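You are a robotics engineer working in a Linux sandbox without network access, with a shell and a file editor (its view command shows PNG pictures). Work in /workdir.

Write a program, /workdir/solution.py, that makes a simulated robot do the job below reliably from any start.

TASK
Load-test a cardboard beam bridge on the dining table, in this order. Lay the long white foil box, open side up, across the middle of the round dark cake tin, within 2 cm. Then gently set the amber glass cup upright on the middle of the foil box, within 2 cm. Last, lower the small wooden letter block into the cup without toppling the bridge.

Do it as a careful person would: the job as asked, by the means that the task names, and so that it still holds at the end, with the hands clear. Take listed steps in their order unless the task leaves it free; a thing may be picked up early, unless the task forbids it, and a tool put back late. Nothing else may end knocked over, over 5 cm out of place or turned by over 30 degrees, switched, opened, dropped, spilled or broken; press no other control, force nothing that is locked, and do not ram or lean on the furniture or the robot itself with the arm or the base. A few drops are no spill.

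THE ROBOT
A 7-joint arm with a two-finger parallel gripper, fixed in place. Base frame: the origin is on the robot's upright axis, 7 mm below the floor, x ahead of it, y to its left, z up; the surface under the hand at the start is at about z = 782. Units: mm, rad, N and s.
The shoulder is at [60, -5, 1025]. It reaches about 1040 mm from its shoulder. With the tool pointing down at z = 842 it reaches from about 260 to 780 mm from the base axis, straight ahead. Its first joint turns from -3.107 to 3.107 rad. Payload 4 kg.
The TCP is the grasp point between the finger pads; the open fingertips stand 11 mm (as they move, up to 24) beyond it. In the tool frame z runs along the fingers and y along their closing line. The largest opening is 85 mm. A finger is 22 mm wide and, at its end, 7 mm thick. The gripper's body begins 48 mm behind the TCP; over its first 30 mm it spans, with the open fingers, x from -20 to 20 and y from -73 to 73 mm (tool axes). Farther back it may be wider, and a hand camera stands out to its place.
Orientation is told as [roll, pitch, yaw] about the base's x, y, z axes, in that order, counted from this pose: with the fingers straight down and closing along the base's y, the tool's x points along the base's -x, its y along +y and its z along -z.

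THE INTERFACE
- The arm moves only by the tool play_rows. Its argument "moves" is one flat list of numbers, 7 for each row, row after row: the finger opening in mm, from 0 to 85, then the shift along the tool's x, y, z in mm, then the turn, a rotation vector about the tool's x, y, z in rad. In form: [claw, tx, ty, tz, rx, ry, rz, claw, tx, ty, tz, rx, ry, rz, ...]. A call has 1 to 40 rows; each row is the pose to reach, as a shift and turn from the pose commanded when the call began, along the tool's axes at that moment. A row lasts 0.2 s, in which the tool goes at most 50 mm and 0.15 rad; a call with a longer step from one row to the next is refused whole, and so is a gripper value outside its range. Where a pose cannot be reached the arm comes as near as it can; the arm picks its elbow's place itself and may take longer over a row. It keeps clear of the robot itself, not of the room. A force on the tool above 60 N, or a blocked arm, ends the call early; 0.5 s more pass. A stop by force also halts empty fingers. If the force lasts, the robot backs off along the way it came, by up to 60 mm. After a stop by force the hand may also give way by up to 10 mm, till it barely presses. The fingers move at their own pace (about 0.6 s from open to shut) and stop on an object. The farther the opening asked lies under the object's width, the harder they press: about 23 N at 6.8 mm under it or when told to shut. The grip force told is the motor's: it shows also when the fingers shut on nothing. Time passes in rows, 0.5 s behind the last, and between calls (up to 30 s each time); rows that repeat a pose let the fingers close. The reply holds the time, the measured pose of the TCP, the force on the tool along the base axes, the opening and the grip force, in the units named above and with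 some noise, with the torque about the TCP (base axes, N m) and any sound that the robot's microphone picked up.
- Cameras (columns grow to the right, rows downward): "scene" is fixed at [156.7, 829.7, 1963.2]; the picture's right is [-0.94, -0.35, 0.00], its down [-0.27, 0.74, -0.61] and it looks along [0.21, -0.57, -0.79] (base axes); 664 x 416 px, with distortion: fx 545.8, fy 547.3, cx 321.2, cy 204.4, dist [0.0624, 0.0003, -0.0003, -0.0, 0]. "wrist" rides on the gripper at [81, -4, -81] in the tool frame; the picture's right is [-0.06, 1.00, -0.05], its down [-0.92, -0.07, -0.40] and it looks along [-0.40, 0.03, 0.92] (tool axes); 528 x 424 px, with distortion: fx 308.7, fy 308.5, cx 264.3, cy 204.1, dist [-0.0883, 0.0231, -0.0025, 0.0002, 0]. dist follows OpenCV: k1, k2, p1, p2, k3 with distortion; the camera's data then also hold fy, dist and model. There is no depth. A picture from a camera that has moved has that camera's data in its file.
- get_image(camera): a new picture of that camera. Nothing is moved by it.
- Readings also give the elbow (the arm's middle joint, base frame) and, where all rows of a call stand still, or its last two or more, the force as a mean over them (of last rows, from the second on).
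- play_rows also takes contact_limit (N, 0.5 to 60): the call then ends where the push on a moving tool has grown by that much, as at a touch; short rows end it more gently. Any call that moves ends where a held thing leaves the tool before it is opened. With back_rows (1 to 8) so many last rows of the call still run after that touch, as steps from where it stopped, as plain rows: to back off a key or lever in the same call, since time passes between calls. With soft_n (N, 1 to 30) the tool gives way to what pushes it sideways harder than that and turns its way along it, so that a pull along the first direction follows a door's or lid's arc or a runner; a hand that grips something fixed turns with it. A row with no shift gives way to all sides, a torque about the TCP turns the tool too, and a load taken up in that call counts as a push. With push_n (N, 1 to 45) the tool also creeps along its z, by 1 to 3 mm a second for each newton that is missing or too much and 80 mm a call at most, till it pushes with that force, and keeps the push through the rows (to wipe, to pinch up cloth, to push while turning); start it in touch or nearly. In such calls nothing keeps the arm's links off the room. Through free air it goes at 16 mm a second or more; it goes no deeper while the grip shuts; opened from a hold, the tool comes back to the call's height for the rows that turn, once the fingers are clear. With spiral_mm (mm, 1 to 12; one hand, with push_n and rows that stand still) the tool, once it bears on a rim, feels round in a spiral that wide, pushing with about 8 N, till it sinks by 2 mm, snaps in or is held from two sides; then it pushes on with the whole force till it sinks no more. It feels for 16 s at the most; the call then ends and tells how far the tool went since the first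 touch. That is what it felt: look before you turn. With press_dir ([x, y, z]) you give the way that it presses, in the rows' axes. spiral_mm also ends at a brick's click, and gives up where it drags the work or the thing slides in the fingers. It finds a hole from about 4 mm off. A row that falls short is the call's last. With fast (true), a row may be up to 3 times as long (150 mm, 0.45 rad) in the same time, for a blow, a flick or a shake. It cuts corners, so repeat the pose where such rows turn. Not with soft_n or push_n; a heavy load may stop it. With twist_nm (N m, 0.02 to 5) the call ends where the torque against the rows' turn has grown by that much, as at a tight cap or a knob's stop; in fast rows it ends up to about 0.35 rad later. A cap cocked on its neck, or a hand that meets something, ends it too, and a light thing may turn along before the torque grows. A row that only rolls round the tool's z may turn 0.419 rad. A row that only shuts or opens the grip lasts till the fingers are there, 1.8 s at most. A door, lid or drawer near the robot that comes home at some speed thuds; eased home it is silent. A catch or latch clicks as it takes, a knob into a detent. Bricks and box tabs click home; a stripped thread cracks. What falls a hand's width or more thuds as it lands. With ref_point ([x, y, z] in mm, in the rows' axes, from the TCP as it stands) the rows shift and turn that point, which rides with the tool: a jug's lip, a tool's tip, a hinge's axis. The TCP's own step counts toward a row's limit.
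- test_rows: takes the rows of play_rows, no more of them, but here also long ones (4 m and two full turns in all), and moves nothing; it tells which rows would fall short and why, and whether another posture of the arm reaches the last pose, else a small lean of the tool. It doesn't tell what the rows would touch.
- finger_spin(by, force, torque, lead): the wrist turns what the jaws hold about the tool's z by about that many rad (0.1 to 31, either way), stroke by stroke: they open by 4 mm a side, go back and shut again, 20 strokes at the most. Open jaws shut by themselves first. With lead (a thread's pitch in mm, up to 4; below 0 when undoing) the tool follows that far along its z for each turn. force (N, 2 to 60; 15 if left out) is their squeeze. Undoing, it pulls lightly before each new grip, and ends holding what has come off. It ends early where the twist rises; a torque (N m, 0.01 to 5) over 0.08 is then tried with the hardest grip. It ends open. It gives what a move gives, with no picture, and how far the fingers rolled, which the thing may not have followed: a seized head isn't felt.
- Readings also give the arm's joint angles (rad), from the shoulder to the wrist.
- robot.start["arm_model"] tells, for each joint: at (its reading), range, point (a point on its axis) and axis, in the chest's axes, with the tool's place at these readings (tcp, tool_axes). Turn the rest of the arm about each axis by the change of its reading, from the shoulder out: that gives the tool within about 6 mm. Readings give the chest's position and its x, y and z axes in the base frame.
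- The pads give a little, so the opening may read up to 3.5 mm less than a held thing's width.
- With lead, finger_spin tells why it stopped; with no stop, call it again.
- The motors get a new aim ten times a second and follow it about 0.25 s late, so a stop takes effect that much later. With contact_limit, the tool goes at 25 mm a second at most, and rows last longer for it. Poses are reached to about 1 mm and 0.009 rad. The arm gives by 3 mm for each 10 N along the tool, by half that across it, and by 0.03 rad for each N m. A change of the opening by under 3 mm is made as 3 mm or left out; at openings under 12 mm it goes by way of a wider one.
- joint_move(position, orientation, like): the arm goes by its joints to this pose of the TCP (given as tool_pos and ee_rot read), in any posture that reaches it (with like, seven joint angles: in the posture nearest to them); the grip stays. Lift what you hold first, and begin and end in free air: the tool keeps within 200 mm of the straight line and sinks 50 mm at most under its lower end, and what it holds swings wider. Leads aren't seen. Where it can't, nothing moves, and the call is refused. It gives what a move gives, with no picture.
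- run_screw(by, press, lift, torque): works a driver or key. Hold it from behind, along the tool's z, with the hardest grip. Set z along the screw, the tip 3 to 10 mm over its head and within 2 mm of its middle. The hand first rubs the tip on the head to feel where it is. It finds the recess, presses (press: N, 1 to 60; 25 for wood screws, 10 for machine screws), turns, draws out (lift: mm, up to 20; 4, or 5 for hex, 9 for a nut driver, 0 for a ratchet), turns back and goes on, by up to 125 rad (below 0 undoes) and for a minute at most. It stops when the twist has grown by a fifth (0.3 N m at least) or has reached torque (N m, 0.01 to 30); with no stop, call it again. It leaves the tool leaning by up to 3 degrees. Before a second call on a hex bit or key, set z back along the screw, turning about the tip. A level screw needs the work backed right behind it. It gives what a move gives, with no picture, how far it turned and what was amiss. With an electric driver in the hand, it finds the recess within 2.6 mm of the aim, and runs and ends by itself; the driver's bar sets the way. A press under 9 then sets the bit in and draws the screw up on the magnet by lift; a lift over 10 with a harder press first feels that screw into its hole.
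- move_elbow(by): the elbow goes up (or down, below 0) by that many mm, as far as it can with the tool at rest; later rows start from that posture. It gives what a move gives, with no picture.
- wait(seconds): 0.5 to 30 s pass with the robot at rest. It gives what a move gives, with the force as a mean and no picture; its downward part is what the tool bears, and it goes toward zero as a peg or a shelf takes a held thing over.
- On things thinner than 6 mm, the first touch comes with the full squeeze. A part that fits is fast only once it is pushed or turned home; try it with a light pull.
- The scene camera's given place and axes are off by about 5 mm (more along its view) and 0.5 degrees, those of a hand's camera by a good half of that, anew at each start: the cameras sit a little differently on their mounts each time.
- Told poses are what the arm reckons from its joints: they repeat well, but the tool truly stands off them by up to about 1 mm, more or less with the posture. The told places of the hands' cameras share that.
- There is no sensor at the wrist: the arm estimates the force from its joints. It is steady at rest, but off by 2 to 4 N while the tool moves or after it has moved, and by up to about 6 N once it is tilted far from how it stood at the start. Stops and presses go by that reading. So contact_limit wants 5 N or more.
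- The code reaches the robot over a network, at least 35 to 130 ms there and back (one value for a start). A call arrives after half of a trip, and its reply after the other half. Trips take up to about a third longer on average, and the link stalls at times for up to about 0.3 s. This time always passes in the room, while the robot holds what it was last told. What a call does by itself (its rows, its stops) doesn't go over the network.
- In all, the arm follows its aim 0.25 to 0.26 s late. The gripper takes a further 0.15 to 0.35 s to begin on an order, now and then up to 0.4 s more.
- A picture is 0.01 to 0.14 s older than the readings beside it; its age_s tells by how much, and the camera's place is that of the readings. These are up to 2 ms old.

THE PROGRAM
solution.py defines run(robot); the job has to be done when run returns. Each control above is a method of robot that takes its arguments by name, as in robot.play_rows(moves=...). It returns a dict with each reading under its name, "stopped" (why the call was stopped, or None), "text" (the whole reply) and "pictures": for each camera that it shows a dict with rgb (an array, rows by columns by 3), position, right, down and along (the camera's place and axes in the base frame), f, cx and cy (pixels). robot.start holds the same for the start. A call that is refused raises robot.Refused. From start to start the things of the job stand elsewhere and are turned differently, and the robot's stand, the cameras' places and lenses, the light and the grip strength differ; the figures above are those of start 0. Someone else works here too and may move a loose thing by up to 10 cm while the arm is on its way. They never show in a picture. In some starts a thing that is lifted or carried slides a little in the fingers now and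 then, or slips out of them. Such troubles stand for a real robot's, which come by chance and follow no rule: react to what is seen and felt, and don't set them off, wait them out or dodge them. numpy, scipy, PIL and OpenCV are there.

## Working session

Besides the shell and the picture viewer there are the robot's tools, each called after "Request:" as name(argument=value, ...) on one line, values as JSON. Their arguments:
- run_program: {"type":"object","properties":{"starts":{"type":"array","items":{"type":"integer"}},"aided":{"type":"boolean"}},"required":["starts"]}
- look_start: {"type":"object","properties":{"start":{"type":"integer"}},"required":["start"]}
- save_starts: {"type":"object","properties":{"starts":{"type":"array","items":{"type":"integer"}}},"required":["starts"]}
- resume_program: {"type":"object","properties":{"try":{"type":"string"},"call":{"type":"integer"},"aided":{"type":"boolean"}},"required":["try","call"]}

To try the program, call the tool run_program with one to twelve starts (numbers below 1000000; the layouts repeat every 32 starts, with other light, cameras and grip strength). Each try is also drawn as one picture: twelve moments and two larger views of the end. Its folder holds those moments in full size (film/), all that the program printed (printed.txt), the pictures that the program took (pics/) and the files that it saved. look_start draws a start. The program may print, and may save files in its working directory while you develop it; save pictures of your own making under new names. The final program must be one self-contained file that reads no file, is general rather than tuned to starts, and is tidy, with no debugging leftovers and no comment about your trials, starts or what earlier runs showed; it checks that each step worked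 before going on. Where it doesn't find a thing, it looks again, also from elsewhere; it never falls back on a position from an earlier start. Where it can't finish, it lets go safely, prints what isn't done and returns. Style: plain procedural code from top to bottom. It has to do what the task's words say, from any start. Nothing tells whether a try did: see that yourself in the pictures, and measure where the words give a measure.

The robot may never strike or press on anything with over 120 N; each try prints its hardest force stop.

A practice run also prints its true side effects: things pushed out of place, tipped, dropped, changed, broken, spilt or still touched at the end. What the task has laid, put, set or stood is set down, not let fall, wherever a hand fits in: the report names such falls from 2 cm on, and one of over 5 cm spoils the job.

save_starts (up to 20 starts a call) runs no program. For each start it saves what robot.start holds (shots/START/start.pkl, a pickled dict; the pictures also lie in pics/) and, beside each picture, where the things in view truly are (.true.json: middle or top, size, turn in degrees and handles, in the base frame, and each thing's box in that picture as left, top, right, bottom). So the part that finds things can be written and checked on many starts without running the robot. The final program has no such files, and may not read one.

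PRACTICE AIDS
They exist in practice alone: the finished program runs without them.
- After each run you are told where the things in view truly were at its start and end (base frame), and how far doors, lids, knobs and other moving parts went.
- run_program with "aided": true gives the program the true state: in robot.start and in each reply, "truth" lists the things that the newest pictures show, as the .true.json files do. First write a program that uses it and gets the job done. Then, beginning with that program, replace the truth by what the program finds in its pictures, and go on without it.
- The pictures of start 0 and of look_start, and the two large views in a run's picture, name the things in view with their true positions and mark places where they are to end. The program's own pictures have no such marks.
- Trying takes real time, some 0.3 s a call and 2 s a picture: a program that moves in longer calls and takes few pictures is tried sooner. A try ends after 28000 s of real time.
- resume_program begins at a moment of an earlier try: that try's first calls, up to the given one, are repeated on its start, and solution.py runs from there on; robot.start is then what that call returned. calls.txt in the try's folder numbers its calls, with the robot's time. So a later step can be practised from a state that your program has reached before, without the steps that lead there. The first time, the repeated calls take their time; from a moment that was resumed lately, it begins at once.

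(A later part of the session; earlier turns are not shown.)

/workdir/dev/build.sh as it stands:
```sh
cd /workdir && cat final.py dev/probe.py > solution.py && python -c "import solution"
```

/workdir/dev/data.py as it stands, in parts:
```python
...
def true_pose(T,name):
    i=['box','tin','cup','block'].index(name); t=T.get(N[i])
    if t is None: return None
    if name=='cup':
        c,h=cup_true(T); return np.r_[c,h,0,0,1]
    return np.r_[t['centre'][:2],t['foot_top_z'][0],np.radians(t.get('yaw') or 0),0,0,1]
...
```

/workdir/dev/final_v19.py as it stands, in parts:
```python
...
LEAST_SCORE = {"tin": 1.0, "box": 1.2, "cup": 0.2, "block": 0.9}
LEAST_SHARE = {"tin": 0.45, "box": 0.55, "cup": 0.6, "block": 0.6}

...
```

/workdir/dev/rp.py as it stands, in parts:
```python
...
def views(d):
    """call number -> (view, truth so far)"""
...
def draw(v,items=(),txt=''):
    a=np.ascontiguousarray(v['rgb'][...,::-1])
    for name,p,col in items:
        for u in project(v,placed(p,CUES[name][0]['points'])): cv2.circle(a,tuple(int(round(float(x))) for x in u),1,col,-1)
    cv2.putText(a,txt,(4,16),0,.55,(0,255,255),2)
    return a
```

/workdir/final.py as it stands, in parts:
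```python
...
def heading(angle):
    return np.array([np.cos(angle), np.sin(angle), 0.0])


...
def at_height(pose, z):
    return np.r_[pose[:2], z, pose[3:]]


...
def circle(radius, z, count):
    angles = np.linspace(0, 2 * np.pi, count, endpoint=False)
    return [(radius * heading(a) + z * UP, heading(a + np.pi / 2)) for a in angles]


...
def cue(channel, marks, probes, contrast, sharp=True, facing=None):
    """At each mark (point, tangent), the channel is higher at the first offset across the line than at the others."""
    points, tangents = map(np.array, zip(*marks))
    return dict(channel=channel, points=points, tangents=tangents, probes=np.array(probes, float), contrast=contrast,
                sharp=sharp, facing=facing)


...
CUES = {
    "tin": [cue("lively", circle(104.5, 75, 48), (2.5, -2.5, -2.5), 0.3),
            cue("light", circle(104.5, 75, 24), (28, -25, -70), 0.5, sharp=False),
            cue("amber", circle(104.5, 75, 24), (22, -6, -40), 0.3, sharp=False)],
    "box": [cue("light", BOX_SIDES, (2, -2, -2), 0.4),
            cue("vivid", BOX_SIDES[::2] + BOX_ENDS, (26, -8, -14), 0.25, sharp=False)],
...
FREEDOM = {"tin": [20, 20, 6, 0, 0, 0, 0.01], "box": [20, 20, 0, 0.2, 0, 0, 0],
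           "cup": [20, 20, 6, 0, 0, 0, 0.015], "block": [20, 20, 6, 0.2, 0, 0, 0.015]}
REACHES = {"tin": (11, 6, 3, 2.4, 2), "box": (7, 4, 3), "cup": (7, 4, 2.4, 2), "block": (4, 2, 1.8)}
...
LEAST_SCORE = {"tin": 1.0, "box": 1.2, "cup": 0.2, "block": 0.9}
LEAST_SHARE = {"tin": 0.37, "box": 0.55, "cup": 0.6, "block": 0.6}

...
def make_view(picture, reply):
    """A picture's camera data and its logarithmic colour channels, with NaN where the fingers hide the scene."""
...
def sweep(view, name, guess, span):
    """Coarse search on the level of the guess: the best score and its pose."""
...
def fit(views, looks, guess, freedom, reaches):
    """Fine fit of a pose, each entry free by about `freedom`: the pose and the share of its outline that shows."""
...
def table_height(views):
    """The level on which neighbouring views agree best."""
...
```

```bash
cd /workdir && sed -n '/PICK box/,/PICK cup/p' runs/021_start128/printed.txt | cut -c1-170 | grep -v sweep | head -70; echo; sed -n '/PICK box/,/LOWER box/p' runs/021_start124/printed.txt | cut -c1-170 | tail -8;  echo; sed -n '/PICK box/,/LOWER box/p' runs/021_start121/printed.txt | cut -c1-170 | tail -11
```

```text
    PICK box
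#13 play 31.6 [479.0, -49.4, 895.7] [-0.002, -0.002, 1.291] F [0.6, -1.8, -0.7] g 85.1 0.0 j7 -1.674 
#14 picture box:[477.0, -51.0, 811.0] -106.0 0 tin:[548.0, 326.0, 819.0] 20.0 0 cup:[605.0, -151.0, 828.0] -110.0 0 block:[602.0, 49.0, 805.0] 159.0 0
    fit box 1 share 0.92 [478.42 -50.17 796.33   1.3    0.     0.     1.  ] shift [-0.38  0.1  12.33]
    fit box 2 share 0.81 [477.81 -50.   784.     1.29   0.     0.     1.  ] shift [-0.98  0.28  0.  ]
#15 play 35.6 [477.6, -50.2, 815.3] [0.0, -0.002, 1.291] F [0.7, -1.5, 0.0] g 85.1 0.0 j7 -1.644 
#16 picture box:[477.0, -51.0, 811.0] -106.0 0 tin:[548.0, 326.0, 819.0] 20.0 0 cup:[605.0, -151.0, 828.0] -110.0 0 block:[602.0, 49.0, 805.0] 159.0 0
    fit box 1 share 0.93 [478.4  -50.16 791.08   1.3    0.     0.     1.  ] shift [ 0.58 -0.16  7.08]
#17 play 36.9 [477.6, -50.2, 815.3] [0.0, -0.002, 1.291] F [0.7, -1.5, 0.0] g 53.3 0.1 j7 -1.644 
#18 play 38.1 [477.7, -50.2, 815.4] [-0.002, -0.002, 1.291] F [0.7, -1.6, 0.6] g 47.5 10.6 j7 -1.644 
#19 play 39.2 [477.5, -50.3, 814.8] [0.002, 0.007, 1.292] F [1.0, -1.1, -0.1] g 53.3 0.0 j7 -1.655 
#20 play 41.1 [477.5, -50.2, 815.1] [0.002, 0.007, 1.292] F [1.2, -1.3, 1.2] g 47.5 13.3 j7 -1.655 
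#21 play 48.3 [541.0, 321.0, 913.0] [0.002, 0.009, -2.55] F [-0.2, -1.0, -2.8] g 47.2 13.4 j7 -0.246 
#22 picture box:[541.0, 321.0, 905.0] 34.0 0 tin:[548.0, 326.0, 819.0] 20.0 0 cup:[605.0, -151.0, 828.0] -110.0 0 block:[601.0, 49.0, 805.0] 159.0 0
    fit tin 1 share 0.77 [549.86 327.01 785.23   0.59   0.     0.     0.99] shift [ 7.14  5.24 14.28]
    fit tin 1 share 0.36 [540.11 317.83 776.31   0.58   0.     0.     1.  ] shift [9.89 8.55 5.35]
Setback: the tin has moved.
#23 play 50.0 [541.3, 321.2, 973.2] [0.0, 0.01, -2.543] F [0.9, -1.5, -2.5] g 47.2 13.1 j7 -0.208 
#24 play 57.0 [476.3, -50.5, 902.8] [0.007, 0.009, 1.29] F [1.1, -1.1, -1.7] g 47.2 12.9 j7 -1.709 
#25 play 60.4 [477.5, -50.4, 836.0] [0.002, 0.004, 1.29] F [1.1, -1.2, -0.4] g 47.2 13.2 j7 -1.693 
#26 play 64.8 [478.0, -49.7, 819.0] [0.0, 0.005, 1.29] F [0.1, -0.1, 0.6] g 47.2 13.5 j7 -1.689 stopped in row 19: the force on the tool
    LOWER box True [0.5 0.5 3.9]
#27 play 66.0 [478.0, -49.8, 819.1] [0.0, 0.005, 1.29] F [0.4, -0.2, 0.4] g 70.0 0.1 j7 -1.689 
#28 play 67.8 [477.8, -49.6, 879.0] [0.0, 0.005, 1.29] F [1.1, -1.0, -2.6] g 70.0 0.1 j7 -1.695 
#29 play 69.9 [477.0, -48.9, 1163.4] [-0.002, 0.005, 1.289] F [1.1, -1.8, -2.1] g 70.0 0.0 j7 -1.707 
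#30 play 74.9 [581.2, 325.7, 1161.7] [0.001, 0.161, -2.545] F [0.4, -1.8, -1.1] g 84.8 0.1 j7 -0.038 
#31 picture box:[478.0, -50.0, 811.0] -106.0 0 tin:[548.0, 326.0, 819.0] 20.0 0 cup:[605.0, -151.0, 828.0] -110.0 0 block:[602.0, 49.0, 805.0] 159.0 0
    fit tin 1 share 0.46 [544.36 320.65 772.15   0.59   0.     0.     0.99] shift [ -5.85  -6.12 -11.85]
    fit box 1 share 0.16 [604.42 259.36 846.32   0.04   0.     0.     1.  ] shift [ 0.05 -1.29  0.  ]
#32 play 80.3 [444.7, -104.9, 1085.3] [0.0, 0.0, 1.291] F [-0.5, -1.0, -0.5] g 84.8 0.0 j7 -1.548 
#33 picture box:[478.0, -50.0, 811.0] -106.0 0 tin:[548.0, 326.0, 819.0] 20.0 0 cup:[605.0, -151.0, 828.0] -110.0 0 block:[602.0, 49.0, 805.0] 159.0 0
    fit box 1 share 1.00 [480.12 -44.94 784.     1.29   0.     0.     1.  ] shift [-0.19  0.06  0.  ]
    PICK box
#34 play 82.6 [479.0, -50.6, 894.9] [0.003, 0.0, 1.292] F [0.2, -0.8, -0.6] g 84.8 0.0 j7 -1.688 
#35 picture box:[478.0, -50.0, 811.0] -106.0 0 tin:[548.0, 326.0, 819.0] 20.0 0 cup:[605.0, -151.0, 828.0] -110.0 0 block:[602.0, 49.0, 805.0] 159.0 0
    fit box 1 share 0.88 [478.36 -49.64 795.51   1.3    0.     0.     1.  ] shift [-0.37  0.11 11.51]
    fit box 2 share 0.81 [477.8  -49.47 784.     1.29   0.     0.     1.  ] shift [-0.93  0.27  0.  ]
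#36 play 86.5 [477.6, -49.3, 814.7] [0.002, 0.0, 1.283] F [1.3, -2.1, 0.7] g 84.8 0.2 j7 -1.695 
#37 picture box:[478.0, -50.0, 811.0] -106.0 0 tin:[548.0, 326.0, 819.0] 20.0 0 cup:[605.0, -151.0, 828.0] -110.0 0 block:[602.0, 49.0, 805.0] 159.0 0
    fit box 1 share 1.00 [478.71 -49.73 791.98   1.3    0.     0.     1.  ] shift [ 0.92 -0.25  7.98]
#38 play 88.0 [477.7, -49.4, 814.8] [0.002, 0.0, 1.283] F [1.4, -2.1, 0.9] g 52.7 0.0 j7 -1.695 
#39 play 89.1 [477.8, -49.4, 814.9] [0.002, 0.0, 1.283] F [1.2, -1.9, 1.4] g 47.5 11.4 j7 -1.695 
#40 play 96.5 [544.1, 321.2, 911.7] [0.003, 0.0, -2.559] F [0.5, -1.5, -2.4] g 47.2 10.8 j7 -0.26 
#41 picture box:[544.0, 321.0, 890.0] 33.0 0 tin:[548.0, 326.0, 819.0] 20.0 0 cup:[605.0, -151.0, 828.0] -110.0 0 block:[601.0, 49.0, 805.0] 159.0 0
    fit tin 1 share 0.74 [550.11 326.85 784.94   0.59   0.     0.     0.99] shift [ 5.74  6.2  12.79]
    fit tin 1 share 0.74 [549.18 326.4  781.89   0.6    0.     0.     1.  ] shift [ 4.82 -4.25  9.74]
#42 play 97.5 [549.6, 326.2, 923.2] [0.004, 0.0, -2.544] F [0.2, -1.3, -2.2] g 47.2 10.3 j7 -0.25 
#43 picture box:[550.0, 326.0, 902.0] 34.0 0 tin:[548.0, 326.0, 819.0] 20.0 0 cup:[605.0, -151.0, 828.0] -110.0 0 block:[601.0, 49.0, 805.0] 159.0 0
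    fit tin 1 share 0.79 [548.3  326.28 782.32   0.6    0.     0.     1.  ] shift [-0.88 -0.12  0.42]
#44 play 99.0 [549.1, 325.6, 907.7] [0.005, 0.002, -2.546] F [0.6, -1.3, -0.6] g 47.2 11.1 j7 -0.257 
#45 play 101.4 [549.4, 326.4, 902.2] [0.003, 0.004, -2.545] F [0.9, 0.1, 1.6] g 47.2 10.9 j7 -0.258 stopped in row 9: the force on the tool 
    LOWER box True [ 0.27  0.06 14.17]
#46 play 102.7 [549.4, 326.4, 902.2] [0.003, 0.004, -2.545] F [0.8, 0.2, 0.8] g 70.0 0.0 j7 -0.258 
#47 play 104.7 [548.4, 326.7, 962.7] [0.003, 0.004, -2.545] F [0.1, -0.4, -3.0] g 70.0 0.0 j7 -0.227 
#48 play 106.5 [548.9, 326.4, 1176.1] [0.001, 0.113, -2.548] F [0.9, 0.3, -0.8] g 70.0 0.0 j7 -0.101 
#49 play 107.9 [577.9, 323.4, 1176.3] [0.005, 0.195, -2.547] F [-0.6, -1.2, -1.3] g 85.1 0.1 j7 -0.075 
#50 picture box:[550.0, 326.0, 881.0] 34.0 0 tin:[548.0, 326.0, 819.0] 20.0 0 cup:[605.0, -151.0, 828.0] -110.0 0 block:[601.0, 49.0, 805.0] 159.0 0
    fit tin 1 share 0.85 [549.63 325.83 783.28   0.59   0.     0.     1.  ] shift [ 0.45 -0.57 -0.72]
    fit box 1 share 1.00 [552.16 328.28 858.21   0.59   0.     0.     1.  ] shift [ 0.03 -0.05  0.  ]
    fit cup 1 share 0.12 [560.97 340.98 907.5    2.48   0.     0.     1.  ] shift [1.29 1.89 1.29]
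#51 play 116.9 [599.9, -124.1, 1005.3] [0.003, -0.002, -0.1] F [0.8, -0.5, 0.1] g 85.1 0.0 j7 -2.962 
#52 picture box:[550.0, 326.0, 881.0] 34.0 0 tin:[548.0, 326.0, 819.0] 20.0 0 cup:[605.0, -151.0, 828.0] -110.0 0 block:[601.0, 49.0, 805.0] 159.0 0
    fit cup 1 share 1.00 [ 610.56 -133.99  786.25    4.36    0.      0.      1.  ] shift [-1.64  0.91  2.25]
    PICK cup

#17 play 34.9 [543.9, -49.3, 812.7] [0.0, 0.002, 1.157] F [2.4, 0.1, 1.5] g 53.2 0.1 j7 -1.78 
#18 play 36.0 [543.8, -49.3, 812.8] [0.0, 0.002, 1.157] F [2.0, 0.1, 1.7] g 47.2 11.6 j7 -1.78 
#19 play 42.8 [560.5, 303.1, 905.5] [0.0, 0.002, -2.588] F [0.8, -0.6, -3.1] g 47.2 12.5 j7 -0.232 
#20 picture box:[560.0, 303.0, 901.0] 32.0 0 tin:[559.0, 309.0, 817.0] 107.0 0 cup:[679.0, -152.0, 826.0] -111.0 0 block:[671.0, 27.0, 802.0] -65.0 0
    fit tin 1 share 0.57 [563.14 303.99 774.53   0.56   0.     0.     0.99] shift [2.48 1.95 8.42]
#21 play 44.0 [561.5, 300.7, 891.1] [0.0, 0.002, -2.592] F [0.9, 0.5, -1.1] g 47.2 11.6 j7 -0.236 
#22 play 47.0 [562.1, 302.0, 882.6] [0.0, 0.002, -2.592] F [1.2, -0.3, -1.6] g 47.2 12.0 j7 -0.239 stopped in row 12: the force on the tool
    LOWER box True [ 0.62 -0.13 11.77]

#21 play 48.4 [562.2, 277.1, 903.0] [0.005, -0.002, -2.642] F [-1.0, -1.2, -2.0] g 47.7 12.5 j7 -0.241 
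#22 picture box:[562.0, 277.0, 900.0] -151.0 0 tin:[568.0, 282.0, 813.0] -20.0 0 cup:[611.0, -198.0, 821.0] -114.0 0 block:[621.0, 14.0, 798.0] 67.0 0
    fit tin 1 share 0.86 [569.7  283.46 777.38   0.51   0.     0.     0.99] shift [ 3.45  6.91 13.9 ]
    sweep tin span 130 score 0.95 [573.75 286.54 763.48   0.51]
    fit tin 1 share 0.79 [568.63 282.8  774.01   0.51   0.     0.     1.  ] shift [-5.12 -3.74 10.54]
#23 play 49.5 [568.6, 281.8, 914.7] [0.005, -0.002, -2.644] F [-0.5, 0.3, -1.4] g 47.7 12.3 j7 -0.232 
#24 picture box:[568.0, 282.0, 912.0] -151.0 0 tin:[568.0, 282.0, 813.0] -20.0 0 cup:[611.0, -198.0, 821.0] -114.0 0 block:[621.0, 14.0, 798.0] 67.0 0
    fit tin 1 share 0.78 [568.65 282.88 774.03   0.51   0.     0.     1.  ] shift [0.02 0.07 0.02]
#25 play 50.8 [567.6, 282.9, 900.6] [0.005, 0.0, -2.644] F [-0.4, 0.0, 0.6] g 47.7 12.7 j7 -0.241 
#26 play 57.1 [568.3, 282.4, 877.0] [0.0, -0.005, -2.636] F [-0.8, 0.0, -1.1] g 47.7 12.5 j7 -0.234 stopped in row 29: the force on the tool
    LOWER box True [ 0.55  0.09 -3.24]
```

```bash
cd /workdir && cat > dev/t22.py <<'E'
import sys; sys.path[:0]=['/workdir','/workdir/dev']
import numpy as np, cv2, final as F, rp, glob, re
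ims=[]
for s in (128,124,121):
    d=f'/workdir/runs/021_start{s}'; V=rp.views(d); t=open(d+'/printed.txt').read()
    cs=[int(c) for c in re.findall(r'#(\d+) picture.*\n\s+sweep tin span 160',t)]
    print(s,re.findall(r'sweep tin span 160.*\n.*',t)[:2])
    v,T=V[cs[0]]; tin=rp.true_pose(T,'tin'); print(tin)
    sc,p=F.sweep(v,'tin',tin+[0,0,2,0,0,0,0],160); q,sh=F.fit([v],F.CUES['tin'],p,F.FREEDOM['tin'],F.REACHES['tin'])
    a=rp.draw(v,[('tin',tin,(0,255,0)),('tin',q,(0,0,255))],f'{s} {(q-tin)[:3].round()}')
    l=np.nan_to_num(v['lively']); l=((l-3.5)*90).clip(0,255).astype(np.uint8)
    ims.append(np.vstack([a,cv2.cvtColor(l,cv2.COLOR_GRAY2BGR)]))
cv2.imwrite('/workdir/dev/o.png',np.hstack(ims))
E
python dev/t22.py
```

```text
128 ['sweep tin span 160 score 2.25 [547.7  327.9  784.     0.59]\n    fit tin 1 share 0.52 [542.72 321.77 770.96   0.59   0.     0.     0.99] shift [ -4.98  -6.13 -13.04]', 'sweep tin span 160 score 2.23 [550.22 326.77 784.     0.59]\n    fit tin 1 share 0.46 [544.36 320.65 772.15   0.59   0.     0.     0.99] shift [ -5.85  -6.12 -11.85]']
[548.   326.   782.     0.35   0.     0.     1.  ]
124 ['sweep tin span 160 score 2.05 [561.2  310.9  782.     0.56]\n    fit tin 1 share 0.44 [560.65 302.04 766.11   0.56   0.     0.     0.99] shift [ -0.55  -8.86 -15.89]', 'sweep tin span 160 score 1.78 [563.15 309.54 782.     0.55]\n    fit tin 1 share 0.79 [562.06 309.66 779.86   0.55   0.     0.     1.  ] shift [-1.1   0.13 -2.14]']
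[559.   309.   779.     1.87   0.     0.     1.  ]
121 ['sweep tin span 160 score 2.16 [569.8  282.4  776.     0.51]\n    fit tin 1 share 0.50 [566.25 276.54 763.48   0.51   0.     0.     0.99] shift [ -3.55  -5.86 -12.52]', 'sweep tin span 160 score 1.77 [571.13 282.8  776.     0.51]\n    fit tin 1 share 0.83 [571.07 282.54 774.57   0.51   0.     0.     1.  ] shift [-0.06 -0.26 -1.43]']
[568.   282.   775.    -0.35   0.     0.     1.  ]
```

View /workdir/dev/o.png

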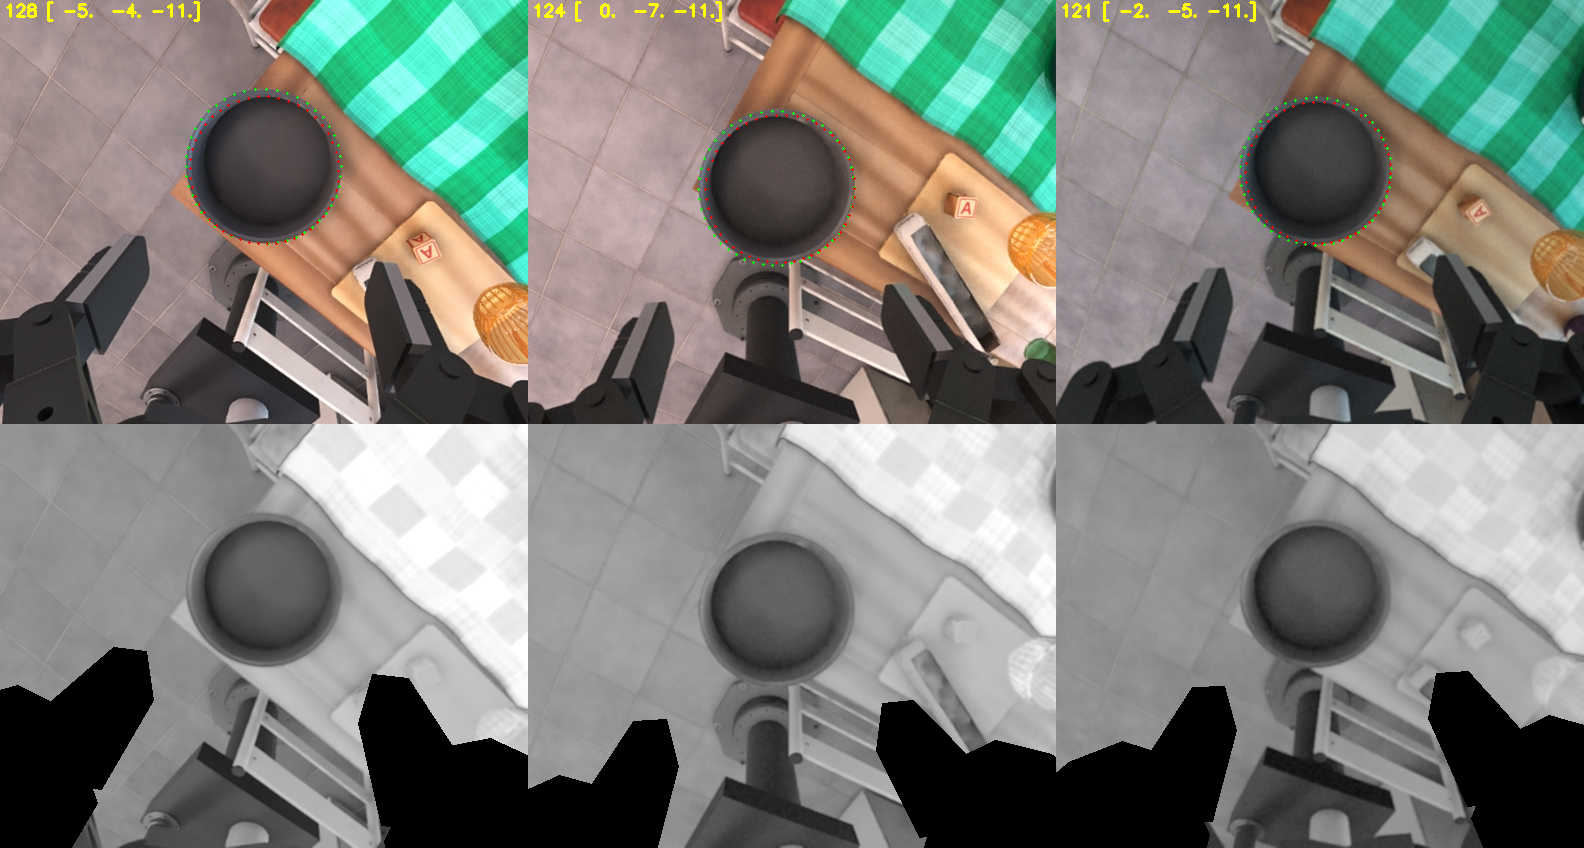

